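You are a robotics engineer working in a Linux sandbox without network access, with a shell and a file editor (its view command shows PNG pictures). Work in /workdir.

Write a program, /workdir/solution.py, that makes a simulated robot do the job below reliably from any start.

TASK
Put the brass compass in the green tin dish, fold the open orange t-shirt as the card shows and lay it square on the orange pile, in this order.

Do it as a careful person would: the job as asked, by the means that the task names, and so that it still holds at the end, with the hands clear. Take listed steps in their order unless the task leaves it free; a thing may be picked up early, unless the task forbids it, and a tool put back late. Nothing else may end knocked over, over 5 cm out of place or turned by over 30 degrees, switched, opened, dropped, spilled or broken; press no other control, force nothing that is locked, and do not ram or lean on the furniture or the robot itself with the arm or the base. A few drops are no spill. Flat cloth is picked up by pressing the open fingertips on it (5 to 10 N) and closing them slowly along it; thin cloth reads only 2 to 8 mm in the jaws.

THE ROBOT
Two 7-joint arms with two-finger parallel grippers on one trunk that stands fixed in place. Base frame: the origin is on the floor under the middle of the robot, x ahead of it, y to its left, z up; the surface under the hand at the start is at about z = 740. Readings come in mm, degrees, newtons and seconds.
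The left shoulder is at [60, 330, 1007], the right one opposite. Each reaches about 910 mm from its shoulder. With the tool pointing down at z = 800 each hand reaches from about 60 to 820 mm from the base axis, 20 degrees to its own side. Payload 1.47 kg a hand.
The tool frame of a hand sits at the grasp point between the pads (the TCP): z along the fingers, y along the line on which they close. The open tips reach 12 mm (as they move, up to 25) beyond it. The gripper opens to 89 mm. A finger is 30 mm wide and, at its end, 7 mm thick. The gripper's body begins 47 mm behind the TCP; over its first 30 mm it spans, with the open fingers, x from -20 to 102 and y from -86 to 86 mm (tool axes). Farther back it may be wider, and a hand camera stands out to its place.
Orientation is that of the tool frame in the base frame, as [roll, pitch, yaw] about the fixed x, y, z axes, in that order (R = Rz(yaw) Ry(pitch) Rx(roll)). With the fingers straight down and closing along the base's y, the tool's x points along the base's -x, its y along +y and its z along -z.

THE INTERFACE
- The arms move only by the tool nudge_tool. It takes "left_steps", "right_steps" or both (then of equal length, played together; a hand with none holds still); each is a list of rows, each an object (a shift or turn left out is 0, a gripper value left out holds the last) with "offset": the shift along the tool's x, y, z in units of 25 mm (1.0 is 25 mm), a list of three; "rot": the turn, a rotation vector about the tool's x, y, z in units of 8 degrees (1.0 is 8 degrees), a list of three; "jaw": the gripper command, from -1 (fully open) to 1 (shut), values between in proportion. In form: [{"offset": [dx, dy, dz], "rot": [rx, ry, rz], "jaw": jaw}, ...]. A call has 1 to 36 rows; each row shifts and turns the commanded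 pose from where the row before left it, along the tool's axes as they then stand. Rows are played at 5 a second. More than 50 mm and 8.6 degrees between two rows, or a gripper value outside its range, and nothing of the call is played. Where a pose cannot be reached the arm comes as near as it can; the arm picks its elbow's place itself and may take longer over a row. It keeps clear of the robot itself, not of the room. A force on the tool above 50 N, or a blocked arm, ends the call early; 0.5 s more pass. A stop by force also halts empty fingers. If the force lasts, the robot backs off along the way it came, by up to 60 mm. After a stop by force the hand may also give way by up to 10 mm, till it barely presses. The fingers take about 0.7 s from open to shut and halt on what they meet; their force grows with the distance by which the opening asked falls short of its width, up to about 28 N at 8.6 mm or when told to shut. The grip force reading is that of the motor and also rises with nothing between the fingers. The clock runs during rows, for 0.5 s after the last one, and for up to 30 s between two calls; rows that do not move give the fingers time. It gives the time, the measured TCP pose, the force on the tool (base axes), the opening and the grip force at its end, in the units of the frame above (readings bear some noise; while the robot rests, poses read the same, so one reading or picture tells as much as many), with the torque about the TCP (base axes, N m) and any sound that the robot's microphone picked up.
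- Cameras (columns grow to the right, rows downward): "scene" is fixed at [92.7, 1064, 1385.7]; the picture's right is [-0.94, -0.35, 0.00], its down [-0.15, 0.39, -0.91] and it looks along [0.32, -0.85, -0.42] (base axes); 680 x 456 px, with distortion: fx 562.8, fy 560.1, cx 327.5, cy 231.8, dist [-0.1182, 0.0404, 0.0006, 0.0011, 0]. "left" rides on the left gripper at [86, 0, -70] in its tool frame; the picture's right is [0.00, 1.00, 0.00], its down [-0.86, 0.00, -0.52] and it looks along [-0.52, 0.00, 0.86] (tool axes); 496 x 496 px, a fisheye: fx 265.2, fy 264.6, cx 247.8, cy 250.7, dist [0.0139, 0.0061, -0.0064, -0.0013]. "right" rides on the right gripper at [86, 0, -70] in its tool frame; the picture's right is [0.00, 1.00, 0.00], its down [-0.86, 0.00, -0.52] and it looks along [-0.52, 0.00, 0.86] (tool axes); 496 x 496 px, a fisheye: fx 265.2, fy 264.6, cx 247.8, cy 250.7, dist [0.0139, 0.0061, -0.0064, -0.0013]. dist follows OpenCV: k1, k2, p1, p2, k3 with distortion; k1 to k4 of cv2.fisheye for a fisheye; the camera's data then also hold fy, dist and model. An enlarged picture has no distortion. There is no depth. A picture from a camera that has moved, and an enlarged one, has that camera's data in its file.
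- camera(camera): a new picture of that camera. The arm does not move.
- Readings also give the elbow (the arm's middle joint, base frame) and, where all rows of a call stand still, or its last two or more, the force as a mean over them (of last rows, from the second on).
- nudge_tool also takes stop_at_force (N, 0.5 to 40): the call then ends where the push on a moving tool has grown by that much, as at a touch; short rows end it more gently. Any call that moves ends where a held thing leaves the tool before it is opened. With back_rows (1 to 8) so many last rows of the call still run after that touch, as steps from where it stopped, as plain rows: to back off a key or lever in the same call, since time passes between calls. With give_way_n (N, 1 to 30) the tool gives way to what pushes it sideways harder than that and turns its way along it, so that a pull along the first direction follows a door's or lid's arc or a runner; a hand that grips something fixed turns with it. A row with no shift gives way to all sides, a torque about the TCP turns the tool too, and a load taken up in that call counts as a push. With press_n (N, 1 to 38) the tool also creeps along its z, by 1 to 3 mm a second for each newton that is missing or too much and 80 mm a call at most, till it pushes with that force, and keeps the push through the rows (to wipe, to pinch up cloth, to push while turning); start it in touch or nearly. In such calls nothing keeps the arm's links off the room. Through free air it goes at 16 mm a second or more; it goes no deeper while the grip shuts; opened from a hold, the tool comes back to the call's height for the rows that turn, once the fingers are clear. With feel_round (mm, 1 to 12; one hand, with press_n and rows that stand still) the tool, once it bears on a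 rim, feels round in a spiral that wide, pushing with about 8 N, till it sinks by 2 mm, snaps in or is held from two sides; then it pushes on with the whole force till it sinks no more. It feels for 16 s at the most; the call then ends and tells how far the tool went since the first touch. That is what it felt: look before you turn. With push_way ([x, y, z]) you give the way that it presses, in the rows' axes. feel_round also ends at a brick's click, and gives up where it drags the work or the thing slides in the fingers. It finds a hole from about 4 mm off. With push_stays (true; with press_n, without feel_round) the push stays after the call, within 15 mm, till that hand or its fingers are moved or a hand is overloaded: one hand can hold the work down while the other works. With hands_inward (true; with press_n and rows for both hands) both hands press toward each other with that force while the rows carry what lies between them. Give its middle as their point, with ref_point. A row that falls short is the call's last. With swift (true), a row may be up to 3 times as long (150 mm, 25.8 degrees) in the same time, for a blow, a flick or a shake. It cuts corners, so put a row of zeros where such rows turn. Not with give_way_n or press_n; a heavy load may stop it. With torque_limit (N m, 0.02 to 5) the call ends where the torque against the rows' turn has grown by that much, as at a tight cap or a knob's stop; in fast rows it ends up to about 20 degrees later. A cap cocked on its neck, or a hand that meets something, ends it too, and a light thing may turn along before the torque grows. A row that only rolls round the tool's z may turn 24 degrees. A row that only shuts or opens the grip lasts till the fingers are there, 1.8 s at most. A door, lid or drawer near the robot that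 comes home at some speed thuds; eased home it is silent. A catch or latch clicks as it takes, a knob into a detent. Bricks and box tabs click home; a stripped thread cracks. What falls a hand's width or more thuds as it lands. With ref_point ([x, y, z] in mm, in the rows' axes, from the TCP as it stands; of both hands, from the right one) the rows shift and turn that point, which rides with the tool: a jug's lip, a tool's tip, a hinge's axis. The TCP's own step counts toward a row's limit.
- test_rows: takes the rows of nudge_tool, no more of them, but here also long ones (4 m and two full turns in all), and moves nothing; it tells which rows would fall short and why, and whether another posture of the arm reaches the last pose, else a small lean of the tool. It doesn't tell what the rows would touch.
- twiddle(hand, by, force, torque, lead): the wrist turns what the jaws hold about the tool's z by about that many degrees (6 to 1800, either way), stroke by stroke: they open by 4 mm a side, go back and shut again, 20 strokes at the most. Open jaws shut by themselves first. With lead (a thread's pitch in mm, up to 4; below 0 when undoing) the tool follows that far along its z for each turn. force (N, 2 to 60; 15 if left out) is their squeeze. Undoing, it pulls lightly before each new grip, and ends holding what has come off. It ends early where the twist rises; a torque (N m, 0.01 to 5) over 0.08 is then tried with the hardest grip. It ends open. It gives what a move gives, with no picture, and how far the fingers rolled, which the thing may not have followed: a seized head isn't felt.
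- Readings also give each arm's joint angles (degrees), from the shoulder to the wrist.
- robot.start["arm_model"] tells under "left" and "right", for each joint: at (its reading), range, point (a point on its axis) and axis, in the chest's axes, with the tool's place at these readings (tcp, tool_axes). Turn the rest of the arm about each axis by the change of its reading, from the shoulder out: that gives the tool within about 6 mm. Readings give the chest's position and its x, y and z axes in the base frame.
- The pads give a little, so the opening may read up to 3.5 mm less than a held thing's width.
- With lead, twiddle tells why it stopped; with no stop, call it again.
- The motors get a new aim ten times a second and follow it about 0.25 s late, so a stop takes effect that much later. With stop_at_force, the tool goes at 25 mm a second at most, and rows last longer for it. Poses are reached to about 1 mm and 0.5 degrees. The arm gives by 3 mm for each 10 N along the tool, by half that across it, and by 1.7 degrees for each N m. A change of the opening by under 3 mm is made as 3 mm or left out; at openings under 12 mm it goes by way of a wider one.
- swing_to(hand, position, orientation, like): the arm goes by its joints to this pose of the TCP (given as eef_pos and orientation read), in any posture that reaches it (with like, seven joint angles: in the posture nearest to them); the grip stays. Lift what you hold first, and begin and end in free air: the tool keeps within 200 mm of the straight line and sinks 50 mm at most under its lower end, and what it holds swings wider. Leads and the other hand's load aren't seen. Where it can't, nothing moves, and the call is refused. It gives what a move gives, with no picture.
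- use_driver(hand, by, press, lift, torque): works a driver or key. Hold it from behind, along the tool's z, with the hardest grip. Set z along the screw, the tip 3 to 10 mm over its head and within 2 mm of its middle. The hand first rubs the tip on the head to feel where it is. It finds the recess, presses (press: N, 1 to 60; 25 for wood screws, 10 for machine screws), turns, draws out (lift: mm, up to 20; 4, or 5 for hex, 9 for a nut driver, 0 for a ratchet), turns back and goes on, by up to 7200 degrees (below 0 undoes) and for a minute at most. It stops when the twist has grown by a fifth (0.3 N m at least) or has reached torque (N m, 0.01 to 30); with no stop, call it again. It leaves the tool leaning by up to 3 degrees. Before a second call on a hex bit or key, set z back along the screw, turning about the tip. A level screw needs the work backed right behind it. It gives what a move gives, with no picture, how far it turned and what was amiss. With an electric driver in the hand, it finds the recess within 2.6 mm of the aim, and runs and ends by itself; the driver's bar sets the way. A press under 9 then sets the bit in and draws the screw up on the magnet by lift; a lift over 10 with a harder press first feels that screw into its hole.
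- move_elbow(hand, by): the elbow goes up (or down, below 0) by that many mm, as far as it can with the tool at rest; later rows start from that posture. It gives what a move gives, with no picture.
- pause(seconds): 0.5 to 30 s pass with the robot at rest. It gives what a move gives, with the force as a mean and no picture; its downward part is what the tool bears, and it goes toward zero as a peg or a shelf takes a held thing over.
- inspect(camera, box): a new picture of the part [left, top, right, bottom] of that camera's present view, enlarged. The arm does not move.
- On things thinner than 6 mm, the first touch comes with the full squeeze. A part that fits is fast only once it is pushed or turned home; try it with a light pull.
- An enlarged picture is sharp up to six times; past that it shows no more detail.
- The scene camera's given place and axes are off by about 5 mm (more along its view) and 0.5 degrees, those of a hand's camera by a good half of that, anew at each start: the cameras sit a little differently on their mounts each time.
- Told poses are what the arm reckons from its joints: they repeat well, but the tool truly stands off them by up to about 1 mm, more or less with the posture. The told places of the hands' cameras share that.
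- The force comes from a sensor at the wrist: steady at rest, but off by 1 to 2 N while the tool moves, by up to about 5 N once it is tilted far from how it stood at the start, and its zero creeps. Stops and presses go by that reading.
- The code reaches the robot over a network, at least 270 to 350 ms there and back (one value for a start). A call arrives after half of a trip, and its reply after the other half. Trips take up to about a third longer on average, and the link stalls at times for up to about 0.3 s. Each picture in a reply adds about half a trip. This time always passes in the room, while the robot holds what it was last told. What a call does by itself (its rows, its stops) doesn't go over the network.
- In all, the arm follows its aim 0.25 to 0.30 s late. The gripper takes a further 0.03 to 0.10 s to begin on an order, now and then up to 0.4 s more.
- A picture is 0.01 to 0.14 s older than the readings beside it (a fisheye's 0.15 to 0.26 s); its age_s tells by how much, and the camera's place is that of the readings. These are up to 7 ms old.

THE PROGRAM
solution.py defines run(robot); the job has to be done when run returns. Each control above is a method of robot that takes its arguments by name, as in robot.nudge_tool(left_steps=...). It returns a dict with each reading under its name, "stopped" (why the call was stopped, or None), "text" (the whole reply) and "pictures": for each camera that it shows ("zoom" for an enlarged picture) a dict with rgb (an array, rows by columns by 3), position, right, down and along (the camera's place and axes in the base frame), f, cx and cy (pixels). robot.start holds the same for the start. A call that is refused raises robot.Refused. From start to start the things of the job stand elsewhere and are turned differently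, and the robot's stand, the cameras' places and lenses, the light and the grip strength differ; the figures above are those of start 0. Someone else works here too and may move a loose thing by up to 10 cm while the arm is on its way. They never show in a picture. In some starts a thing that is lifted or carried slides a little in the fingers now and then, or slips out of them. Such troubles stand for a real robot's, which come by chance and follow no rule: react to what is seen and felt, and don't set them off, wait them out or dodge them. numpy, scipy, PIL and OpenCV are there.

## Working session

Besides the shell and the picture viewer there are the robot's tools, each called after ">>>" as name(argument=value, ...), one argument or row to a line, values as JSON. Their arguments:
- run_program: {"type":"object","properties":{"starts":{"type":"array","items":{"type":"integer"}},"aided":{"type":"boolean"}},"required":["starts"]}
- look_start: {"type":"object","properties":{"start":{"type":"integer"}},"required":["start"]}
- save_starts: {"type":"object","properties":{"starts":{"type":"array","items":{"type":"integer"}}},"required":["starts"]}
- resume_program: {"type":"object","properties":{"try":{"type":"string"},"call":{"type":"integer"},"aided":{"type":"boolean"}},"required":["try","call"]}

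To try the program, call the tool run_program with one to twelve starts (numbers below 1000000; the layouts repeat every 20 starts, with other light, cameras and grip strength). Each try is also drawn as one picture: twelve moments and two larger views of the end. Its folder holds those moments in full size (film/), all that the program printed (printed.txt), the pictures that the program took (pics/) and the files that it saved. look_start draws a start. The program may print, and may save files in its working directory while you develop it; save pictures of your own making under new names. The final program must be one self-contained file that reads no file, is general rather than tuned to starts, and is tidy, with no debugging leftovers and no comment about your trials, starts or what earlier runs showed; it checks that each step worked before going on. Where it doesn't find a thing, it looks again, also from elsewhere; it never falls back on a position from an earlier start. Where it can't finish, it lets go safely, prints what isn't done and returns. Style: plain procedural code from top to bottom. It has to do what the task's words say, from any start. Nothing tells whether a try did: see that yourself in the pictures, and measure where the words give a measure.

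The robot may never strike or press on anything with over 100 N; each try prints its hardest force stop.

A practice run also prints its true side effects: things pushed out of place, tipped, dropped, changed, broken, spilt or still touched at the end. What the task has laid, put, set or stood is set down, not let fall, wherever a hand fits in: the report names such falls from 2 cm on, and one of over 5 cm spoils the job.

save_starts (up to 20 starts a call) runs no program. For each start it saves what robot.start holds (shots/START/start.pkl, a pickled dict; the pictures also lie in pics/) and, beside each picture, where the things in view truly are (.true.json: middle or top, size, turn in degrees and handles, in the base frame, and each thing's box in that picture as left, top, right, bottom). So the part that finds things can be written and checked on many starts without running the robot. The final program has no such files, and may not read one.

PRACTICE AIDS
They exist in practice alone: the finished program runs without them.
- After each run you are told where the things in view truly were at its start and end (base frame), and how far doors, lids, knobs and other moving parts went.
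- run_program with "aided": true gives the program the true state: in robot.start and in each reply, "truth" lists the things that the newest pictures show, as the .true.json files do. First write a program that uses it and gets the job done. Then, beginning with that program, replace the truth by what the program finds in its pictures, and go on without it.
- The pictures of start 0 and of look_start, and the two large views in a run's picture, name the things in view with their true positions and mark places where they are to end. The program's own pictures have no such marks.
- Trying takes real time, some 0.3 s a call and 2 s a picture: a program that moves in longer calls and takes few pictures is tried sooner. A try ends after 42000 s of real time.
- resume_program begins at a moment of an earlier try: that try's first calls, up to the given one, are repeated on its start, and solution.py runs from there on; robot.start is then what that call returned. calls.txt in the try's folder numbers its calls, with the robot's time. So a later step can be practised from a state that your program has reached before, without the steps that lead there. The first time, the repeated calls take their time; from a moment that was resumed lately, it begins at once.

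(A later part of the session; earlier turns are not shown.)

```bash
cd /workdir; sed -n 1,420p solution.py
```

```text
"""Put the compass in the dish, fold the t-shirt and lay it on the pile.

The fold is the card's: both sides go to the back, then the hem goes behind the
collar. Each fold line is pinched up with both hands, lifted till the loose part
hangs, and laid down over that part, so the shirt stays face up throughout.

Lengths are in mm and angles in degrees. A place is (x, y, yaw) in the base
frame. A thing's own axes are u (for a shirt: from hem to collar) and v (left).
"""
import cv2
import numpy as np
from scipy.spatial.transform import Rotation

TABLE = 740.0
SHOULDERS = {"left": np.array([60.0, 330.0, 1007.0]), "right": np.array([60.0, -330.0, 1007.0])}
SIDES = {"left": 1, "right": -1}
FINGER = 25.0        # from the TCP to the shut fingertips
WIDE = 89.0          # the gripper's full opening

COMPASS_WIDTH, COMPASS_HEIGHT = 50.0, 19.0
DISH_HEIGHT = 20.0
PILE_HEIGHT = 42.0   # nominal; it is felt before the shirt is laid on it
FOLD_V = 77.0        # the side folds, from the shirt's middle line
FOLD_U = 219.0       # the cross fold, from the hem

# Left halves of outlines, as (u, v).
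OPEN_HALF = [(-1, 0), (-1, 166), (259, 166), (247, 203), (337, 260), (400, 157),
             (433, 68), (445, 54), (434, 30), (431, 0)]
FOLDED_HALF = [(-1, 0), (-1, FOLD_V + 3), (422, FOLD_V + 2), (426, 68), (437, 54), (424, 30), (421, 0)]
PILE_HALF = [(-114, 0), (-112, 56), (-105, 78), (-88, 88), (80, 91), (90, 82), (98, 60),
             (107, 50), (98, 25), (96, 0)]
DISH_HALF = [(-51, 0), (-51, 50), (-40, 60), (40, 60), (51, 50), (51, 0)]
RIM_HALF = [(-9, 0), (-9, 23), (9, 23), (9, 0)]
DIAL_HALF = [(-23 * np.cos(a), 23 * np.sin(a)) for a in np.linspace(0, np.pi, 13)]


class Unfinished(Exception):
    """The job can't go on; the message says why."""


# ---------------------------------------------------------------- geometry

def turn(axis, angle):
    return Rotation.from_euler(axis, angle, degrees=True).as_matrix()


def at(place, u, v, z):
    """The base-frame point that lies at (u, v) of a place, at height z."""
    c, s = np.cos(np.radians(place[2])), np.sin(np.radians(place[2]))
    return np.stack(np.broadcast_arrays(place[0] + c * u - s * v, place[1] + s * u + c * v, z), -1)


def own(place, points):
    """The (u, v) of base-frame points in a place's axes."""
    return (np.asarray(points)[..., :2] - place[:2]) @ turn("z", place[2])[:2, :2]


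def outline(left_half, right_half=None):
    right = np.array(right_half or left_half, float)[-2:0:-1] * [1, -1]
    return np.vstack([np.array(left_half, float), right])


def depth_inside(thing, place, point):
    """How far a point lies inside a thing's outline (below 0: outside)."""
    u, v = own(place, point)
    return cv2.pointPolygonTest(thing["outline"].astype(np.float32), (float(u), float(v)), True)


# ---------------------------------------------------------------- seeing

def orangeness(rgb):
    red, green = rgb[..., 0] + 1, rgb[..., 1]
    return np.where(red > 70, np.clip((0.76 - green / red) / 0.12, -2, 2), np.nan)


def greenness(rgb):
    red, green, blue = rgb[..., 0], rgb[..., 1], rgb[..., 2]
    return np.clip(((green - np.maximum(red, blue)) / (green + 20) - 0.04) / 0.06, -2, 2)


def whiteness(rgb):
    return (rgb.min(-1) - 160) / 70


def brassness(rgb):
    red, green, blue = rgb[..., 0] + 10, rgb[..., 1], rgb[..., 2]
    return np.clip(np.minimum.reduce([(green - blue) / red - 0.33, 4 * (green / red - 0.59),
                                      (red - 110) / 300]) / 0.08, -2, 2)


def describe(name, shape, tone, height, band, yaws, least=0.75, exact_from=-np.inf):
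    """What a thing looks like from above: its outline, at that height over what it lies on,
    has that tone inside and lacks it for `band` mm outside, along the `least` share of it.
    Only the outline left of v = `exact_from` is exact enough to take the thing's place from."""
    return {"name": name, "outline": shape, "tone": tone, "height": height, "band": band,
            "yaws": yaws, "least": least, "exact_from": exact_from}


UPRIGHT = range(-44, 45, 4)
OPEN_SHIRT = describe("open t-shirt", outline(OPEN_HALF), orangeness, 3, 16, UPRIGHT)
HALF_SHIRT = describe("half-folded t-shirt", outline(OPEN_HALF, FOLDED_HALF), orangeness, 5, 16, UPRIGHT,
                      least=0.72, exact_from=-70)
STRIP = describe("t-shirt with its sides in", outline(FOLDED_HALF), orangeness, 8, 16, UPRIGHT)
PILE = describe("pile", outline(PILE_HALF), orangeness, PILE_HEIGHT - 9, 14, UPRIGHT)
DISH = describe("dish", outline(DISH_HALF), greenness, 14, 9, range(-90, 90, 10), 0.68)
COMPASS = describe("compass", outline(DIAL_HALF), whiteness, COMPASS_HEIGHT, 4, [0], 0.66)
COMPASS_FACE_DOWN = describe("compass", outline(DIAL_HALF) * 1.09, brassness, COMPASS_HEIGHT, 6, [0], 0.72)
COMPASS_ON_EDGE = describe("compass", outline(RIM_HALF), brassness, 36, 6, range(-90, 90, 15), 0.8)
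ANY_LOOK = [COMPASS, COMPASS_FACE_DOWN, COMPASS_ON_EDGE]


def sample(picture, values, points):
    """A per-pixel map of a hand camera's picture, read at base-frame points (nan: unseen)."""
    rays = points - picture["position"]
    x, y, z = (rays @ np.array(picture[axis]) for axis in ("right", "down", "along"))
    radius = np.hypot(x, y) + 1e-9
    angle = np.arctan2(radius, z)
    scale = angle * (1 + sum(k * angle ** (2 * i + 2) for i, k in enumerate(picture["dist"]))) / radius
    column = picture["cx"] + picture["f"] * x * scale
    row = picture["cy"] + picture["fy"] * y * scale
    read = cv2.remap(values.astype(np.float32), column.astype(np.float32), row.astype(np.float32),
                     cv2.INTER_LINEAR, borderValue=np.nan)
    own_gripper = row > 0.8 * values.shape[0]
    return np.where((angle > 1.05) | own_gripper, np.nan, read)


def tone_map(picture, thing):
    return thing["tone"](picture["rgb"].astype(np.float32))


def candidates(picture, thing, z, near, within):
    """The places that match a thing's outline best, in a view straightened onto the plane z."""
    step = thing["band"] / 3
    size = int((np.linalg.norm(thing["outline"], axis=1).max() + thing["band"]) / step) + 1
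    count = int(within / step)
    axis = np.arange(-count - size, count + size + 1) * step
    ground = at((near[0], near[1], 0), axis[:, None], axis[None, :], z)
    view = np.clip(np.nan_to_num(sample(picture, tone_map(picture, thing), ground)), -1, 1)
    scores = []
    for yaw in thing["yaws"]:
        corners = at((0, 0, yaw), *thing["outline"].T, 0)[:, 1::-1] / step + size
        shape = np.zeros((2 * size + 1, 2 * size + 1), np.uint8)
        cv2.fillPoly(shape, [np.round(corners * 16).astype(np.int32)], 1, shift=4)
        brush = cv2.getStructuringElement(cv2.MORPH_ELLIPSE, (7, 7))
        inner, outer = shape - cv2.erode(shape, brush), cv2.dilate(shape, brush) - shape
        pattern = (inner / inner.sum() - outer / outer.sum()).astype(np.float32)
        scores.append(cv2.matchTemplate(view, pattern, cv2.TM_CCORR))
    best, best_yaw = np.max(scores, 0), np.argmax(scores, 0)
    places = []
    for _ in range(5):
        i, j = np.unravel_index(best.argmax(), best.shape)
        places.append(np.array([near[0] + (i - count) * step, near[1] + (j - count) * step,
                                thing["yaws"][best_yaw[i, j]]]))
        best[max(i - 12, 0):i + 13, max(j - 12, 0):j + 13] = -np.inf
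    return places


def rim_points(shape, spacing):
    """Points along an outline, with its outward normals there."""
    points, normals = [], []
    for start, end in zip(shape, np.roll(shape, -1, 0)):
        length = np.linalg.norm(end - start)
        count = max(int(length / spacing), 1)
        for share in (np.arange(count) + 0.5) / count:
            points.append(start + share * (end - start))
            normals.append(np.array([start[1] - end[1], end[0] - start[0]]) / length)
    return np.array(points), np.array(normals)


def edge_offsets(pictures, thing, place, z, reach):
    """For the outline's points in view: (u, v), normal, and how far outside of them
    the thing's edge lies (nan where there is none within reach)."""
    points, normals = rim_points(thing["outline"], thing["band"] / 2)
    width = int(np.clip(thing["band"] / 3, 2, 4))
    steps = np.arange(-reach - width, reach + width) + 0.5
    lines = points[:, None] + normals[:, None] * steps[:, None]
    kernel = np.r_[np.ones(width), -np.ones(width)] / width
    found = []
    for picture in pictures:
        profiles = sample(picture, tone_map(picture, thing), at(place, lines[..., 0], lines[..., 1], z))
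        drops = np.lib.stride_tricks.sliding_window_view(profiles, 2 * width, axis=1) @ kernel
        seen = ~np.isnan(drops).any(1)
        offsets = np.where(drops[seen].max(1) > 0.45, drops[seen].argmax(1) - reach, np.nan)
        found.append(np.column_stack([points[seen], normals[seen], offsets]))
    found = np.vstack(found)
    return found[:, :2], found[:, 2:4], found[:, 4]


def fit(pictures, thing, place, z):
    """Settle an outline on the edges near it. Gives the place, and the shares of the
    outline that are in view and, of those, that lie on an edge."""
    place = np.array(place, float)
    band = thing["band"]
    size = np.linalg.norm(thing["outline"], axis=1).max()
    for reach in (band + 2, band + 2, band // 2 + 2, band // 2 + 2):
        points, normals, offsets = edge_offsets(pictures, thing, place, z, reach)
        hit = ~np.isnan(offsets) & (points[:, 1] > thing["exact_from"])
        (u, v), (nu, nv) = points[hit].T, normals[hit].T
        effect = np.column_stack([nu, nv, (u * nv - v * nu) / size])
        change = np.zeros(3)
        for _ in range(5):
            weight = 1 / (1 + ((offsets[hit] - effect @ change) / (reach / 3)) ** 2)
            change = np.linalg.solve(effect.T * weight @ effect + 0.1 * np.eye(3), effect.T * weight @ offsets[hit])
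        place = np.r_[at(place, change[0], change[1], 0)[:2], place[2] + np.degrees(change[2] / size)]
    in_view = len(offsets) / len(rim_points(thing["outline"], band / 2)[0])
    on_edge = np.sum(np.abs(offsets) <= band / 2 + 1) / max(len(offsets), 1)
    return place, in_view, on_edge


def best_fit(picture, thing, z, near, within):
    fits = [fit([picture], thing, place, z) for place in candidates(picture, thing, z, near, within)]
    return max(fits, key=lambda result: result[1] * result[2])


def locate(picture, thing, near, within, support=TABLE):
    """A thing's place in a picture, or None."""
    place, in_view, on_edge = best_fit(picture, thing, support + thing["height"], near, within)
    return place if in_view > 0.7 and on_edge > thing["least"] else None


def moved_ahead(picture, distance):
    return {**picture, "position": np.array(picture["position"]) + distance * np.array(picture["along"])}


def camera_error(picture, thing, near, within):
    """How far ahead of its given place a camera truly sits, judged by the size at which it shows a thing."""
    z = TABLE + thing["height"]
    place, in_view, _ = best_fit(picture, thing, z, near, within)
    if in_view < 0.7:
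        return 0
    misfits = {}
    for distance in range(-20, 21, 2):
        view = [moved_ahead(picture, distance)]
        offsets = edge_offsets(view, thing, fit(view, thing, place, z)[0], z, 12)[2]
        misfits[distance] = np.mean(np.fmin(np.abs(offsets), 6))
    best = min(misfits, key=misfits.get)
    return best if misfits[best] < 2.5 else 0


def locate_compass(picture, looks, pile, near, within):
    """The compass's place with the height of what it lies on, as (x, y, yaw, z), and
    the first of these looks that it has. Both are None if it isn't seen."""
    for look in looks:
        best, compass = look["least"], None
        for support in (TABLE + PILE_HEIGHT, TABLE + 2):
            place, in_view, on_edge = best_fit(picture, look, support + look["height"], near, within)
            depth = depth_inside(PILE, pile, place)
            borne = depth > -18 if support > TABLE + 10 else depth < 0
            if borne and in_view > 0.7 and on_edge > best:
                best, compass = on_edge, np.r_[place, support]
        if compass is not None:
            return compass, look
    return None, None


def overhangs(picture, pile, z):
    """For each of the pile's four sides, how far the cloth reaches beyond it at points along it."""
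    points, normals = rim_points(PILE["outline"], 7)
    lines = points[:, None] + normals[:, None] * np.arange(-40, 40)[:, None]
    tones = sample(picture, tone_map(picture, PILE), at(pile, lines[..., 0], lines[..., 1], z))
    cloth = tones > np.nanmedian(tones[:, :25]) - 0.8
    beyond = np.cumprod(cloth[:, 40:], axis=1).sum(1)
    short = np.cumprod(~cloth[:, 39::-1], axis=1).sum(1)
    seen = ~np.isnan(tones[:, :40]).any(1)
    return [(beyond - short)[seen & (normals @ way > 0.9)] for way in ((1, 0), (-1, 0), (0, 1), (0, -1))]


def print_middle(picture, place, us, z):
    """The (u, v) of the white chest print between two values of u, or None if there is none."""
    u, v = np.meshgrid(np.arange(*us, 2.0), np.arange(-70, 71, 2.0))
    white = sample(picture, tone_map(picture, PILE), at(place, u, v, z)) < -0.3
    return np.array([u[white].mean(), v[white].mean()]) if white.sum() > 200 else None


# ---------------------------------------------------------------- moving

readings = {}        # the robot's latest
camera_errors = {"left": 0, "right": 0}
ROWS_PER_CALL = 13

# Fingertip place, spin of the tool about the vertical, and the arm's posture there.
STANCES = {
    ("left", "down"): ((420, 200, 1055), 0, (-7, -15, 20, 118, 5, 76, -162)),
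    ("right", "down"): ((400, -180, 1020), 0, (25, -15, 0, 125, 0, 70, -152)),
    ("right", "along"): ((350, -140, 950), -180, (45, -5, 0, 130, 0, 55, 40)),
    ("left", "across"): ((480, 300, 920), 270, (10, -4, 0, 126, 18, 54, 98)),
    ("right", "across"): ((450, -80, 920), 90, (36, 17, 0, 101, 16, 56, 111)),
}


def tool(yaw, spin=0, lean=0):
    """Fingers down and closing along v, then spun about the vertical, then leaning toward +u."""
    return turn("z", yaw) @ turn("y", -lean) @ turn("z", spin) @ np.diag([-1.0, 1.0, -1.0])


def axes(hand):
    return Rotation.from_euler("xyz", readings[hand + "_orientation"], degrees=True).as_matrix()


def tip(hand):
    return np.array(readings[hand + "_eef_pos"]) + FINGER * axes(hand)[:, 2]


def gap(hand):
    return readings[hand + "_finger_gap"]


def jaw(opening):
    return float(np.clip(1 - 2 * opening / WIDE, -1, 1))


def lean_to_reach(targets, yaw):
    """The least lean along u at which each (hand, fingertip point) is in easy reach."""
    def strain(lean):
        worst = 0
        for hand, point in targets:
            wrist = point - 272 * tool(yaw, 0, lean)[:, 2] - SHOULDERS[hand]
            out = np.hypot(wrist[0], wrist[1])
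            worst = max(worst, 200 - out, out - 62 - np.sqrt(649 ** 2 - wrist[2] ** 2))
        return worst
    return min(sorted(range(-14, 31), key=abs), key=strain)


def play(robot, rows, **options):
    """Play each hand's rows and keep the readings. Tells whether the robot took the call."""
    try:
        readings.update(robot.nudge_tool(**{hand + "_steps": rows[hand] for hand in rows}, **options))
        return True
    except robot.Refused:
        readings.update(robot.pause(seconds=0.5))
        return False


def in_steps(paths, step):
    """The hands' paths, from where they are, cut into equally many short steps."""
    poses = {hand: [(tip(hand), axes(hand), None)] for hand in paths}
    for leg in zip(*paths.values()):
        legs, count = {}, 1
        for hand, (point, rotation, opening) in zip(paths, leg):
            start, start_rotation, _ = poses[hand][-1]
            swing = Rotation.from_matrix(start_rotation.T @ rotation).as_rotvec()
            legs[hand] = (start, point - start, start_rotation, swing, opening)
            count = max(count, np.linalg.norm(point - start) / step, np.degrees(np.linalg.norm(swing)) / 7)
        count = int(np.ceil(count))
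        for hand, (start, shift, start_rotation, swing, opening) in legs.items():
            for share in np.arange(1, count + 1) / count:
                rotation = start_rotation @ Rotation.from_rotvec(share * swing).as_matrix()
                poses[hand].append((start + share * shift, rotation, opening))
    return {hand: poses[hand][1:] for hand in paths}


def rows_through(hand, poses):
    rows, before, old = [], tip(hand), axes(hand)
    for after, new, opening in poses:
        shift = (after - FINGER * new[:, 2]) - (before - FINGER * old[:, 2])
        rows.append({"offset": (old.T @ shift / 25).tolist(), "jaw": jaw(opening),
                     "rot": (Rotation.from_matrix(old.T @ new).as_rotvec(degrees=True) / 8).tolist()})
        before, old = after, new
    return rows


def move(robot, paths, step=40, **options):
    """Take the hands together through their lists of (fingertip point, axes, opening),
    at `step` mm a row. Tells whether they got to the end."""
    poses, lead = in_steps(paths, step), next(iter(paths))
    done = refusals = 0
    while done < len(poses[lead]) and refusals < 3:
        part = {hand: poses[hand][done:done + ROWS_PER_CALL] for hand in paths}
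        if play(robot, {hand: rows_through(hand, part[hand]) for hand in paths}, **options):
            if readings["stopped"]:
                return False
            done += ROWS_PER_CALL
        else:
            refusals += 1
            done += int(np.argmin([np.linalg.norm(point - tip(lead)) for point, _, _ in part[lead]]))
    return all(np.linalg.norm(tip(hand) - paths[hand][-1][0]) < 10 for hand in paths)


def grip(robot, hands, openings, **options):
    """Work the fingers alone, one opening a row. Tells whether the robot took the call."""
    return play(robot, {hand: [{"jaw": jaw(opening)} for opening in openings] for hand in hands}, **options)


def rise(robot, hands, height, opening):
    paths = {hand: [(np.r_[tip(hand)[:2], max(tip(hand)[2], height)], axes(hand), opening)] for hand in hands}
    move(robot, paths)


def touch_down(robot, hands, lowest, opening):
    """Lower the hands gently till they meet something. Tells whether they did."""
    paths = {hand: [(np.r_[tip(hand)[:2], lowest], axes(hand), opening)] for hand in hands}
    move(robot, paths, step=4, stop_at_force=3)
    return bool(readings["stopped"])


def take_stance(robot, hand, name):
    point, spin, posture = STANCES[hand, name]
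    rotation = tool(0, spin)
    readings.update(robot.swing_to(
        hand=hand, position=(np.array(point) - FINGER * rotation[:, 2]).tolist(), like=list(posture),
        orientation=Rotation.from_matrix(rotation).as_euler("xyz", degrees=True).tolist()))
    if np.linalg.norm(tip(hand) - point) > 30:
        raise Unfinished(f"the {hand} arm was held up on its way")


def photo(robot, hand):
    return moved_ahead(robot.camera(camera=hand)["pictures"][hand], camera_errors[hand])


def views(robot, hand, over, height):
    """Pictures from an empty hand above a point, then from other places around it."""
    for shift in ((0, 0), (90, 0), (0, 90), (0, -90), (-60, 0)):
        point = np.array([np.clip(over[0] + shift[0], 300, 620), over[1] + shift[1], height])
        if np.linalg.norm(point - tip(hand)) > 5 or gap(hand) < WIDE - 5:
            move(robot, {hand: [(point, axes(hand), WIDE)]})
        yield photo(robot, hand)


def find(robot, hand, thing, over, near, within):
    for picture in views(robot, hand, over, TABLE + 280):
```

```bash
cd /workdir; sed -n 420,780p solution.py
```

```text
    for picture in views(robot, hand, over, TABLE + 280):
        place = locate(picture, thing, near, within)
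        if place is not None:
            return place
    raise Unfinished(f"the {thing['name']} was not found")


# ---------------------------------------------------------------- the compass

RIGHT_OF_TABLE = np.array([400.0, -180.0])
PILE_AREA, DISH_AREA = ((450, -180), 260), ((550, -180), 330)    # where to search: middle and radius


def look_at_right_side(robot, pile=None):
    """The places of the pile, the dish and the compass, and which look the compass has."""
    dish = None
    for picture in views(robot, "right", RIGHT_OF_TABLE, TABLE + 280):
        pile = locate(picture, PILE, *PILE_AREA) if pile is None else pile
        dish = locate(picture, DISH, *DISH_AREA) if dish is None else dish
        if pile is None or dish is None:
            continue
        between = 0.4 * pile + 0.6 * dish
        for near, within in ((dish, 35), (between, 290)):
            compass, look = locate_compass(picture, [COMPASS], pile, near, within)
            if compass is not None:
                return pile, dish, compass, look
    if pile is None or dish is None:
        raise Unfinished(f"the {'pile' if pile is None else 'dish'} was not found")
    # No dial shows, so the compass may have fallen over: look from closer by.
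    for picture in views(robot, "right", between + [40, 0, 0], TABLE + 170):
        compass, look = locate_compass(picture, ANY_LOOK, pile, between, 150)
        if compass is not None:
            return pile, dish, compass, look
    raise Unfinished("the compass was not found")


def lies_in_dish(compass, dish):
    return depth_inside(DISH, dish, compass) > COMPASS_WIDTH / 2 - 2


def easy_yaw(yaw):
    """Of the two yaws that close the fingers along the same line, the one that suits the right wrist."""
    return (yaw + 135) % 180 - 135


def finger_room(place, compass, pile, dish):
    """How far the fingers, coming down at a place, stay from the dish's rim and the pile's edge."""
    room = []
    for side in (1, -1):
        sweep = [at(place, u, side * v, 0) for u in (-15, 0, 15) for v in (26, 45)]
        depths = [depth_inside(DISH, dish, point) for point in sweep]
        room.append(max(min(depths) - 5, -max(depths)))
        if compass[3] < TABLE + 10:
            room += [-depth_inside(PILE, pile, point) for point in sweep]
    return min(room)


def grip_place(compass, look, pile, dish, misses):
    """Where to grip the compass: with room for the fingers, and else centred and straight.
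    After each miss the next best place is taken."""
    choices = []
    for yaw in [easy_yaw(compass[2])] if look is COMPASS_ON_EDGE else range(-135, 31, 15):
        for shift in (0, -5, 5, -9, 9):
            place = np.r_[at((compass[0], compass[1], yaw), shift, 0, 0)[:2], yaw]
            room = min(finger_room(place, compass, pile, dish), 12)
            choices.append((abs(shift) / 3 + abs(yaw) / 100 - room, place))
    choices.sort(key=lambda choice: choice[0])
    return choices[misses % len(choices)][1]


def pick_compass(robot, compass, look, pile, dish, misses):
    """Tells whether the right hand holds the compass afterwards."""
    hover = TABLE + PILE_HEIGHT + 75
    place = grip_place(compass, look, pile, dish, misses)
    for _ in range(4):
        move(robot, {"right": [(at(place, 0, 0, hover), tool(place[2]), WIDE)]})
        aim = compass
        compass, look = locate_compass(photo(robot, "right"), ANY_LOOK, pile, aim, 130)
        if compass is None:
            return False
        place = grip_place(compass, look, pile, dish, misses)
        if np.linalg.norm(compass[:2] - aim[:2]) < 12:
            break
    top = compass[3] + look["height"]
    move(robot, {"right": [(at(place, 0, 0, z), tool(place[2]), 74) for z in (top + 35, top + 8)]})
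    blocked = touch_down(robot, ["right"], compass[3] + 2, 74)
    if not blocked or tip("right")[2] < top - 14:
        grip(robot, ["right"], [0])
        if abs(gap("right") - COMPASS_WIDTH) < 6:
            return True
        grip(robot, ["right"], [74])
    rise(robot, ["right"], hover, 74)
    return False


def place_compass(robot, dish):
    """Carry the compass low to the dish, which the left hand's camera watches, and set it down."""
    height = TABLE + PILE_HEIGHT + 10
    rise(robot, ["right"], height, 0)
    for _ in range(4):
        move(robot, {"right": [(at(dish, 0, 0, height), tool(easy_yaw(dish[2])), 0)]})
        seen = locate(photo(robot, "left"), DISH, dish, 130)
        if gap("right") < 30 or seen is None or np.linalg.norm(seen[:2] - dish[:2]) < 14:
            break
        dish = seen
    if gap("right") > 30:
        move(robot, {"right": [(np.r_[tip("right")[:2], TABLE + DISH_HEIGHT + 14], axes("right"), 0)]})
        touch_down(robot, ["right"], TABLE, 0)
    grip(robot, ["right"], [62, 62])
    rise(robot, ["right"], TABLE + 140, 62)


def put_compass_in_dish(robot):
    misses = 0
    for _ in range(8):
        move(robot, {"right": [(np.r_[RIGHT_OF_TABLE, TABLE + 280], tool(0), WIDE)],
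                     "left": [(np.array([450, 110, TABLE + 300]), tool(0), WIDE)]})
        pile, dish, compass, look = look_at_right_side(robot)
        if lies_in_dish(compass, dish):
            return pile, dish
        if pick_compass(robot, compass, look, pile, dish, misses):
            place_compass(robot, dish)
            misses = 0
        else:
            misses += 1
    raise Unfinished("the compass could not be brought into the dish")


def feel_pile_top(robot, pile):
    expected = TABLE + PILE_HEIGHT
    move(robot, {"right": [(at(pile, 0, 0, expected + 70), tool(0), 0), (at(pile, 0, 0, expected + 25), tool(0), 0)]})
    felt = touch_down(robot, ["right"], expected - 25, 0)
    top = tip("right")[2]
    rise(robot, ["right"], TABLE + 190, WIDE)
    if not felt:
        raise Unfinished("the pile is not where it was seen")
    return top


# ---------------------------------------------------------------- the shirt

LEFT_OF_TABLE = np.array([420.0, 210.0])
HEM_AREA = ((280, 200), 200)

# Where each hand pinches: (u, v, spin of the tool). On a side fold, v counts from the fold line.
SIDE_GRIPS = {"left": (402, 4, 0), "right": (20, 0, -180)}
CROSS_GRIPS = {"left": (FOLD_U, FOLD_V - 14, 270), "right": (FOLD_U, 14 - FOLD_V, 90)}
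SIDE_BITE, CROSS_BITE = 34, 50    # the openings from which the fingers gather the cloth
GATHERED = 3                      # the opening to which they close on it, less than its thickness
PRESS = 6.5                       # N


def both_hold():
    return all(2.3 < gap(hand) < 15 for hand in SIDES)


def look_at_shirt(robot):
    """How far the shirt is folded, and its place (the middle of the hem)."""
    for picture in views(robot, "left", LEFT_OF_TABLE, TABLE + 315):
        for stage in (OPEN_SHIRT, HALF_SHIRT, STRIP):
            place = locate(picture, stage, *HEM_AREA)
            if place is not None:
                if print_middle(picture, place, (220, 350), TABLE + stage["height"]) is None:
                    raise Unfinished("the t-shirt does not lie face up")
                return stage, place, picture
    raise Unfinished("the t-shirt was not found lying flat")


def pinch_line(robot, stage, place, overview, grips, bite):
    """Pinch up the cloth with both hands, each at its (u, v, spin, lean).
    Gives the shirt's place as seen from close by, or None if they don't both hold it."""
    z = TABLE + stage["height"]

    def poses(height):
        return {hand: [(at(place, u, v, z + height + 15 * abs(np.sin(np.radians(lean)))),
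                        tool(place[2], spin, lean), bite)] for hand, (u, v, spin, lean) in grips.items()}

    if not move(robot, poses(90)):
        return None
    close_views = [photo(robot, hand) for hand in grips]
    if fit(close_views, stage, place, z)[2] < 0.6:
        return None
    place = fit(close_views + [overview], stage, place, z)[0]
    move(robot, poses(2))
    if grip(robot, grips, [bite] * 4 + [GATHERED] * 2, press_n=PRESS) and both_hold():
        move(robot, {hand: [(tip(hand) + [0, 0, 28], axes(hand), 0)] for hand in grips}, step=14)
        if both_hold():
            return place
        move(robot, poses(2), step=14)
    grip(robot, grips, [bite, bite])
    move(robot, poses(90))
    return None


def fold_side(robot, stage, place, overview, obstacles):
    """Fold the right side of the open shirt, or the left side of the half-folded one, to the back."""
    if stage is OPEN_SHIRT:
        # The lay-down drags the shirt flat and toward the middle of the table, as far as there is room.
        line, outward, height, run = -FOLD_V, -1, 172, 190
        end = max(np.clip(55 - place[1], -200, -110), own(place, obstacles)[:, 1].max() + 65)
        slide = (end - line) * np.tan(np.radians(place[2])) - 5
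    else:
        # The first fold must stay on the table: no higher than the shirt is wide, and no drag.
        line, outward, height, run = FOLD_V, 1, 2 * FOLD_V - 14, 2 * FOLD_V - 10
        end, slide = line + 2, 0
    top = end - outward * run
    far_u = SIDE_GRIPS["left"][0]
    lean = lean_to_reach([("left", at(place, far_u, line, TABLE + 90)),
                          ("left", at(place, far_u + slide, top, TABLE + height)),
                          ("left", at(place, far_u + slide, end + outward * 35, TABLE + 90))], place[2])
    grips = {hand: (u, line + v, spin, lean if hand == "left" else 0) for hand, (u, v, spin) in SIDE_GRIPS.items()}
    place = pinch_line(robot, stage, place, overview, grips, SIDE_BITE)
    if place is None:
        return
    held = {hand: (own(place, tip(hand))[0] + 2 * SIDES[hand] + slide, axes(hand)) for hand in grips}

    def through(*points):
        return {hand: [(at(place, u, v + SIDE_GRIPS[hand][1], TABLE + 2 + z), rotation, opening)
                       for v, z, opening in points] for hand, (u, rotation) in held.items()}

    move(robot, through((line + 0.8 * (top - line), 0.9 * height, 0), (top, height, 0), (top, height, 0)), step=22)
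    if not both_hold():
        end = line
    move(robot, through((end - outward * 15, 25, 0), (end, 12, 0)), step=18)
    clear = end + outward * 35
    move(robot, through(*[(end, 12, 16)] * 3, (clear, 14, 16)), step=10)
    move(robot, through((clear, 90, SIDE_BITE)))
    move(robot, {"left": [(np.r_[LEFT_OF_TABLE, TABLE + 315], tool(0), WIDE)],
                 "right": [(np.array(STANCES["right", "along"][0]), tool(0, -180), WIDE)]})


def fold_sides(robot, pile, dish):
    obstacles = np.vstack([at(pile, *PILE["outline"].T, 0), at(dish, *DISH["outline"].T, 0)])
    take_stance(robot, "right", "along")
    for _ in range(7):
        stage, place, overview = look_at_shirt(robot)
        if stage is STRIP:
            return place, overview
        fold_side(robot, stage, place, overview, obstacles)
    raise Unfinished("the sides could not be folded in")


def lay_line(pile):
    """The line along which the hands lay the shirt: the pile's middle line, trimmed a little."""
    return np.r_[at(pile, 0, 1, 0)[:2], pile[2] - 2]


def fold_onto_pile(robot, strip, overview, pile, pile_top):
    """Lift the strip by its middle, so that the hem hangs behind the collar, and lay it on the pile.
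    Gives the pile's place, or None if the hands got no hold of the strip."""
    take_stance(robot, "left", "across")
    grips = {hand: (u, v, spin, 0) for hand, (u, v, spin) in CROSS_GRIPS.items()}
    strip = pinch_line(robot, STRIP, strip, overview, grips, CROSS_BITE)
    if strip is None:
        return None
    taut = {hand: own(strip, tip(hand))[1] + 2 * SIDES[hand] for hand in grips}

    def carry(place, points, step, opening=0):
        """Take the fold through these (u, height over the pile) of a place."""
        paths = {hand: [] for hand in grips}
        for u, z in points:
            tips = [(hand, at(place, u, v, pile_top + z)) for hand, v in taut.items()]
            lean = lean_to_reach(tips, place[2])
            for hand, point in tips:
                paths[hand].append((point, tool(place[2], CROSS_GRIPS[hand][2], lean), opening))
        if not move(robot, paths, step=step):
            raise Unfinished("the hands were held up with the t-shirt")
        if opening == 0 and not both_hold():
            raise Unfinished("the t-shirt slipped from the fingers")

    # The hanging ends meet the pile at its collar end, and the fold is drawn on to the other end.
    hang = FOLD_U - CROSS_BITE / 2 + 7
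    start, end, low = 169, -86, 18
    carry(strip, [(FOLD_U, hang + 15)], 20)
    for _ in range(3):
        carry(lay_line(pile), [(start, hang + 15), (start, hang)], 22)
        seen = locate(photo(robot, "right"), PILE, pile, 125)
        if seen is None or np.linalg.norm(seen[:2] - pile[:2]) < 15:
            break
        pile = seen
    line = lay_line(pile)
    carry(line, [(start - 90, hang - 45), (end + 20, low + 16), (end, low)], 18)
    carry(line, [(end, low)] * 3 + [(end - 35, low + 4)], 10, opening=24)
    carry(line, [(end - 35, low + 55), (0, 180)], 40, opening=24)
    return pile


def fold_and_stack(robot, pile, dish, pile_top):
    for _ in range(3):
        strip, overview = fold_sides(robot, pile, dish)
        take_stance(robot, "right", "across")
        pile = find(robot, "right", PILE, at(pile, -60, 86, 0), pile, 125)
        laid_on = fold_onto_pile(robot, strip, overview, pile, pile_top)
        rise(robot, SIDES, TABLE + 190, WIDE)
        take_stance(robot, "left", "down")
        if laid_on is not None:
            take_stance(robot, "right", "down")
            return laid_on
    raise Unfinished("the t-shirt could not be picked up by its middle")


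def check_stack(robot, pile, pile_top):
    """Measure the laid shirt against the pile: its edges, what sticks out, and its print."""
    z = pile_top + 14
    for picture in views(robot, "right", pile, TABLE + 300):
        sides = overhangs(picture, pile, z)
        if min(len(side) for side in sides) < 8:
            continue
        off = max(abs(np.median(side)) for side in sides)
        out = max(np.percentile(side, 90) - np.median(side) for side in sides)
        middle = print_middle(picture, pile, (-110, 20), z)
        if off > 25:
            raise Unfinished(f"an edge of the folded t-shirt is {off:.0f} mm off the pile's")
        if out > 15:
            raise Unfinished(f"part of the folded t-shirt sticks out by {out:.0f} mm")
        if middle is None or abs(middle[1]) > 25:
            raise Unfinished("the folded t-shirt's front does not lie square on top")
        return
    raise Unfinished("the folded t-shirt's edges were not seen on the pile")


# ---------------------------------------------------------------- the job

def get_ready(robot):
    """Bring the hands over the table, and check each one's camera on a thing of known size."""
    for hand, thing, area in (("right", PILE, PILE_AREA), ("left", OPEN_SHIRT, HEM_AREA)):
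        take_stance(robot, hand, "down")
        camera_errors[hand] += camera_error(photo(robot, hand), thing, *area)


def let_go(robot):
    """Set down whatever the hands hold, and lift them clear."""
    holding = [hand for hand in SIDES if 1 < gap(hand) < 55 and readings[hand + "_gripper_force"] > 2]
    if holding:
        touch_down(robot, holding, TABLE + 5, 0)
        grip(robot, holding, [max(map(gap, holding)) + 15] * 2)
    for hand in SIDES:
        rise(robot, [hand], TABLE + 190, max(gap(hand), 20))


def run(robot):
    readings.update(robot.start)
    compass_job, shirt_job = "put the compass in the dish", "fold the t-shirt and lay it square on the pile"
    left_to_do = [compass_job, shirt_job]
    try:
        get_ready(robot)
        pile, dish = put_compass_in_dish(robot)
        left_to_do = [shirt_job]
        pile_top = feel_pile_top(robot, pile)
        pile = fold_and_stack(robot, pile, dish, pile_top)
        check_stack(robot, pile, pile_top)
        left_to_do = [compass_job]
        _, dish, compass, _ = look_at_right_side(robot, pile)
        if not lies_in_dish(compass, dish):
            raise Unfinished("it no longer lies there")
        print("Done: the compass is in the dish and the folded t-shirt lies on the pile.")
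    except (Unfinished, robot.Refused) as trouble:
        print(f"Not done: {'; '.join(left_to_do)} ({trouble}).")
        let_go(robot)
```

```bash
cd /workdir; ls runs; cat fin.py; cat meas.py; cat src/dev.py
```

```text
002_start0
003_start0
004_start0
005_start11
005_start16
005_start8
005_start9
006_start1
006_start10
006_start11
006_start14
006_start16
006_start18
006_start19
006_start2
006_start5
006_start7
006_start8
006_start9
007_start0
007_start1
007_start10
007_start12
007_start13
007_start14
007_start17
007_start2
007_start3
007_start4
008_start0
008_start1
008_start12
008_start14
008_start19
008_start3
008_start4
008_start6
008_start8
008_start9
010_start20
010_start21
010_start22
010_start23
010_start25
010_start27
010_start29
010_start31
010_start32
010_start34
010_start35
010_start38
013_start40
013_start41
013_start42
013_start43
013_start44
013_start45
013_start46
013_start47
013_start48
013_start49
013_start50
013_start51
014_start52
014_start53
014_start54
014_start55
014_start56
014_start57
014_start58
014_start59
014_start60
014_start61
014_start62
014_start63
015_start64
015_start65
015_start66
015_start67
015_start68
015_start69
015_start70
015_start71
015_start72
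015_start73
015_start74
015_start75
016_start1000
016_start1001
016_start1002
016_start1003
016_start1004
016_start1005
016_start1006
016_start1007
016_start1008
016_start1009
016_start1010
016_start1011
017_start76
017_start77
017_start78
017_start79
017_start80
017_start81
017_start82
017_start83
017_start84
017_start85
017_start86
017_start87
018_start88
018_start89
018_start90
018_start91
018_start92
018_start93
018_start94
018_start95
018_start96
018_start97
018_start98
018_start99
019_start120
019_start121
019_start122
019_start123
019_start124
019_start125
019_start126
019_start127
019_start128
019_start129
019_start130
019_start131
020_start1012
020_start1013
020_start1014
020_start1015
020_start1016
020_start1017
020_start1018
020_start1019
020_start1020
020_start1021
020_start1022
020_start1023
021_start1024
021_start1025
021_start1026
021_start1027
021_start1028
021_start1029
021_start1030
021_start1031
021_start1032
021_start1033
021_start1034
021_start1035
022_start1036
022_start1037
022_start1038
022_start1039
022_start1040
022_start1041
022_start1042
022_start1043
022_start1044
022_start1045
022_start1046
022_start1047
023_start1038
024_start1038
025_start140
025_start141
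025_start142
025_start143
025_start144
025_start145
025_start146
025_start147
025_start148
025_start149
025_start150
025_start151
026_start162
026_start163
026_start164
026_start165
026_start167
026_start168
026_start169
026_start170
027_start1048
027_start1049
027_start1050
027_start1051
027_start1052
027_start1053
027_start1054
027_start1055
027_start1056
027_start1057
027_start1058
027_start1059
# fin.py BATCH: finished outline against the bare pile's, both from the right camera (along-view error corrected)
import sys,warnings; warnings.simplefilter('ignore')
from rect import *
g={}; exec(open('src/a_head.py').read()+open('src/b_see.py').read(),g)
s=.5
def mask(p,t,z):
    im=plane(p,t['centre'],t['yaw']+90,z,170,135,s).astype(float); o=im[...,1]/(im[...,0]+1); box=np.s_[280:400,130:160]
    core=np.median(o[box]); bg=np.median(o[200:500,-12:])
    m=((o<(core+min(max(bg,core+.2),.9))/2)&(im[...,0]>70)).astype(np.uint8); m=cv2.morphologyEx(m,cv2.MORPH_OPEN,np.ones((7,7))); m[600:]=0
    n,lab,st,_=cv2.connectedComponentsWithStats(m); big=(lab==np.bincount(lab[box].ravel()).argmax()).astype(np.uint8)
    c=max(cv2.findContours(big,cv2.RETR_EXTERNAL,cv2.CHAIN_APPROX_NONE)[0],key=cv2.contourArea); F=np.zeros_like(big); cv2.drawContours(F,[c],0,1,-1); return F,im
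def edges(F):
    R=np.array([(135-np.nonzero(F[int((170-u)/s)])[0][[0,-1]]*s) for u in range(-88,84,4)]); C=np.array([170-np.nonzero(F[:,int((135-v)/s)])[0][[0,-1]]*s for v in range(-68,69,4)])
    return R[:,0],-R[:,1],C[:,0],-C[:,1]
ims=[]; T=[]
print('start | median edge L R far near | max L R far near | size W L (median) W L (max) | pile L R far near')
for d in runs(int(sys.argv[1])):
    k=int(d.split('start')[1]); t=pile_of(k); fs=sorted(glob.glob(d+'/pics/*_right.png'))
    e=g['camera_error'](load(fs[1]),g['PILE'],(450,-180),260)
    F,im=mask(g['moved_ahead'](load(end_view(d)),e),t,797); E=edges(F)
    P=edges(mask(g['moved_ahead'](load(fs[1]),e),t,773)[0])
    m=[np.median(x) for x in E]; M=[x.max() for x in E]; r=[*m,*M,m[0]+m[1],m[2]+m[3],M[0]+M[1],M[2]+M[3],*[np.median(x) for x in P]]; T.append(r)
    print(k,*['%4.0f'%x+(' |' if i%4==3 else '') for i,x in enumerate(r)],'out %.0f'%max(np.array(M)-m))
    im=cv2.resize(im.astype(np.uint8),None,fx=.6,fy=.6,interpolation=cv2.INTER_AREA); q=.6/s
    cv2.rectangle(im,(int((135-94.5)*q),int((170-114.5)*q)),(int((135+94.5)*q),int((170+114.5)*q)),(0,0,255),1); cv2.putText(im,str(k),(5,20),0,.7,(0,0,255),2); ims.append(im)
print('mean',*['%4.0f'%x+(' |' if i%4==3 else '') for i,x in enumerate(np.mean(T,0))])
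save('view/a.jpg',grid(ims,6))
# meas.py BATCH [idx]: outline of the finished shirt in the true top-pile frame, from the last right picture
import sys,re
from rect import *
def measure(d,idx=-1):
    k=int(d.split('start')[1]); t=pile_of(k); f=end_view(d)
    s=.5; im=plane(load(f),t['centre'],t['yaw']+90,797,170,150,s).astype(float)
    o=(im[...,1]/(im[...,0]+1)); core=np.median(o[280:400,140:170]); bg=np.median(np.r_[o[200:500,:20].ravel(),o[200:500,-20:].ravel()])
    m=((o<(core+min(bg,.9))/2)&(im[...,0]>70)).astype(np.uint8); m=cv2.morphologyEx(m,cv2.MORPH_OPEN,np.ones((5,5)))
    m[600:]=0
    n,lab,st,_=cv2.connectedComponentsWithStats(m); big=(lab==1+st[1:,4].argmax()).astype(np.uint8)
    c=max(cv2.findContours(big,cv2.RETR_EXTERNAL,cv2.CHAIN_APPROX_NONE)[0],key=cv2.contourArea); F=np.zeros_like(big); cv2.drawContours(F,[c],0,1,-1)
    def row(u): j=np.nonzero(F[int((170-u)/s)])[0]; return (150-j.min()*s,150-j.max()*s) if len(j) else (np.nan,np.nan)
    def col(v): i=np.nonzero(F[:,int((150-v)/s)])[0]; return 170-i.min()*s,170-i.max()*s
    W=cv2.erode(F,np.ones((13,13)))&(1-big); i,j=np.nonzero(W); P=np.c_[170-i*s,150-j*s]
    # angle of the print from its row profile
    best=max(np.arange(-10,10,.25),key=lambda a:(np.histogram(P@[np.cos(np.radians(a)),np.sin(np.radians(a))],np.arange(-130,100,1.0))[0].astype(float)**2).sum())
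    A,B,C=row(80),row(0),row(-80); L=open(d+'/log.txt').read() if os.path.exists(d+'/log.txt') else ''
    g=re.findall(r'final top (\S+)',L); var=re.findall(r'VARIANT (.*)',L)
    return [k,*A,*B,*C,A[0]-A[1],C[0]-C[1],col(70)[0],col(-70)[0],col(0)[0],col(45)[1],col(-45)[1],*P.mean(0),best,float(g[0]) if g else 0],var
if __name__=="__main__":
    print('start  L80  R80   L0   R0 L-80 R-80 Wcol Wfol farL farR farM nrL  nrR  pr_u pr_v  ang  top')
    R=[]
    for d in runs(int(sys.argv[1])):
        try: r,var=measure(d,int(sys.argv[2]) if len(sys.argv)>2 else -1)
        except Exception as e: print(d,'fail',e); continue
        R.append(r); print(' '.join('%4.0f'%x if i!=16 else '%4.1f'%x for i,x in enumerate(r)),*var)
    print('mean',' '.join('%4.0f'%x if i!=15 else '%4.1f'%x for i,x in enumerate(np.mean(R,0)[1:]))); print('sd  ',' '.join('%4.1f'%x for x in np.std(R,0)[1:]))


# ---- DEV ONLY
import time
def log(*a):
    with open("log.txt","a") as f: print(*a,file=f)
class Spy:
    def __init__(s,r): s.r=r; s.start=r.start; s.Refused=r.Refused; s.t0=time.time(); s.n=0; s.truth={}
    def __getattr__(s,name):
        def f(**k):
            import sys
            s.n+=1
            try: r=getattr(s.r,name)(**k)
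            except s.Refused as e: log(s.n,"REFUSED",name,e,"real=%.0f"%(time.time()-s.t0)); raise
            who=[x.name for x in __import__("traceback").extract_stack()[-5:-1] if x.name!="play"][-3:]
            for t in r.get("truth",[]): s.truth[t["name"]]=t
            if "left_eef_pos" in r and name not in("camera","inspect"):
                log(s.n,"/".join(who),"t=%.1f"%r["clock"],"real=%.0f"%(time.time()-s.t0),*["| %s %s %s F%s gap %.1f g %.0f"%(h[0],np.round(r[h+"_eef_pos"]).astype(int),np.round(r[h+"_orientation"]).astype(int),np.round(r[h+"_wrist_force"]).astype(int),r[h+"_finger_gap"],r[h+"_gripper_force"]) for h in SIDES],
                    *[l[:110] for l in r["text"].split("\n") if not l.startswith(("clock","left_","right_","chest","left joints","right joints"))])
            else: log(s.n,"/".join(who),name,k)
            return r
        return f
_locate=locate
def locate(picture,thing,*a):
    p=_locate(picture,thing,*a); log("   locate",thing["name"],None if p is None else np.round(p,1)); return p
_fit=fit
def fit(pictures,thing,place,z):
    r=_fit(pictures,thing,place,z)
    if len(pictures)>1: log("   fit",len(pictures),np.round(r[0]-place,1),np.round(r[1:],2))
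    return r
def snap(robot,c,half=170):
    p=robot.start["pictures"]["scene"]
    P=np.array([[c[0]+x,c[1]+y,z] for x in (-half,half) for y in (-130,130) for z in (740,880)])-p["position"]
    x,y,z=(P@np.array(p[k]) for k in("right","down","along")); u=p["cx"]+p["f"]*x/z; v=p["cy"]+p["f"]*y/z
    return robot.inspect(camera="scene",box=[int(max(0,u.min())),int(max(0,v.min())),int(min(679,u.max())),int(min(455,v.max()))])
_check=check_stack
def check_stack(robot,pile,top):
    snap(robot,pile); t=robot.truth.get("orange t-shirt")
    if t: log("   final top",t["top_z"],"pile_top %.1f"%top,"pile",np.round(pile,1),"centre",np.round(own(pile,t["centre"])),"corners",np.round(own(pile,t["own_corners"])).tolist(),"neck",np.round(own(pile,t["neck"])))
    log("   PILE",*np.round(pile,1),round(top,1))
    _check(robot,pile,top)
_run=run
def layout(robot):
    T=[t for t in robot.start.get("truth",[]) if t["name"]=="green tin dish"]
    D=[(671,-208),(596,-239),(649,-274),(684,-304),(597,-225),(669,-198),(597,-192),(628,-244),(650,-165),(598,-186),(595,-183),(631,-222),(604,-73),(644,-216),(600,-254),(571,-125),(609,-144),(570,-193),(647,-200),(594,-264)]
    return int(np.argmin(np.linalg.norm(np.array(D)-T[0]["centre"][:2],axis=1))) if T else -1
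def variant(robot,k): pass
def run(robot):
    robot=Spy(robot); variant(robot,layout(robot)); _run(robot)
_ready=get_ready
def get_ready(robot):
    _ready(robot); log("   CAMERA",camera_errors)
```

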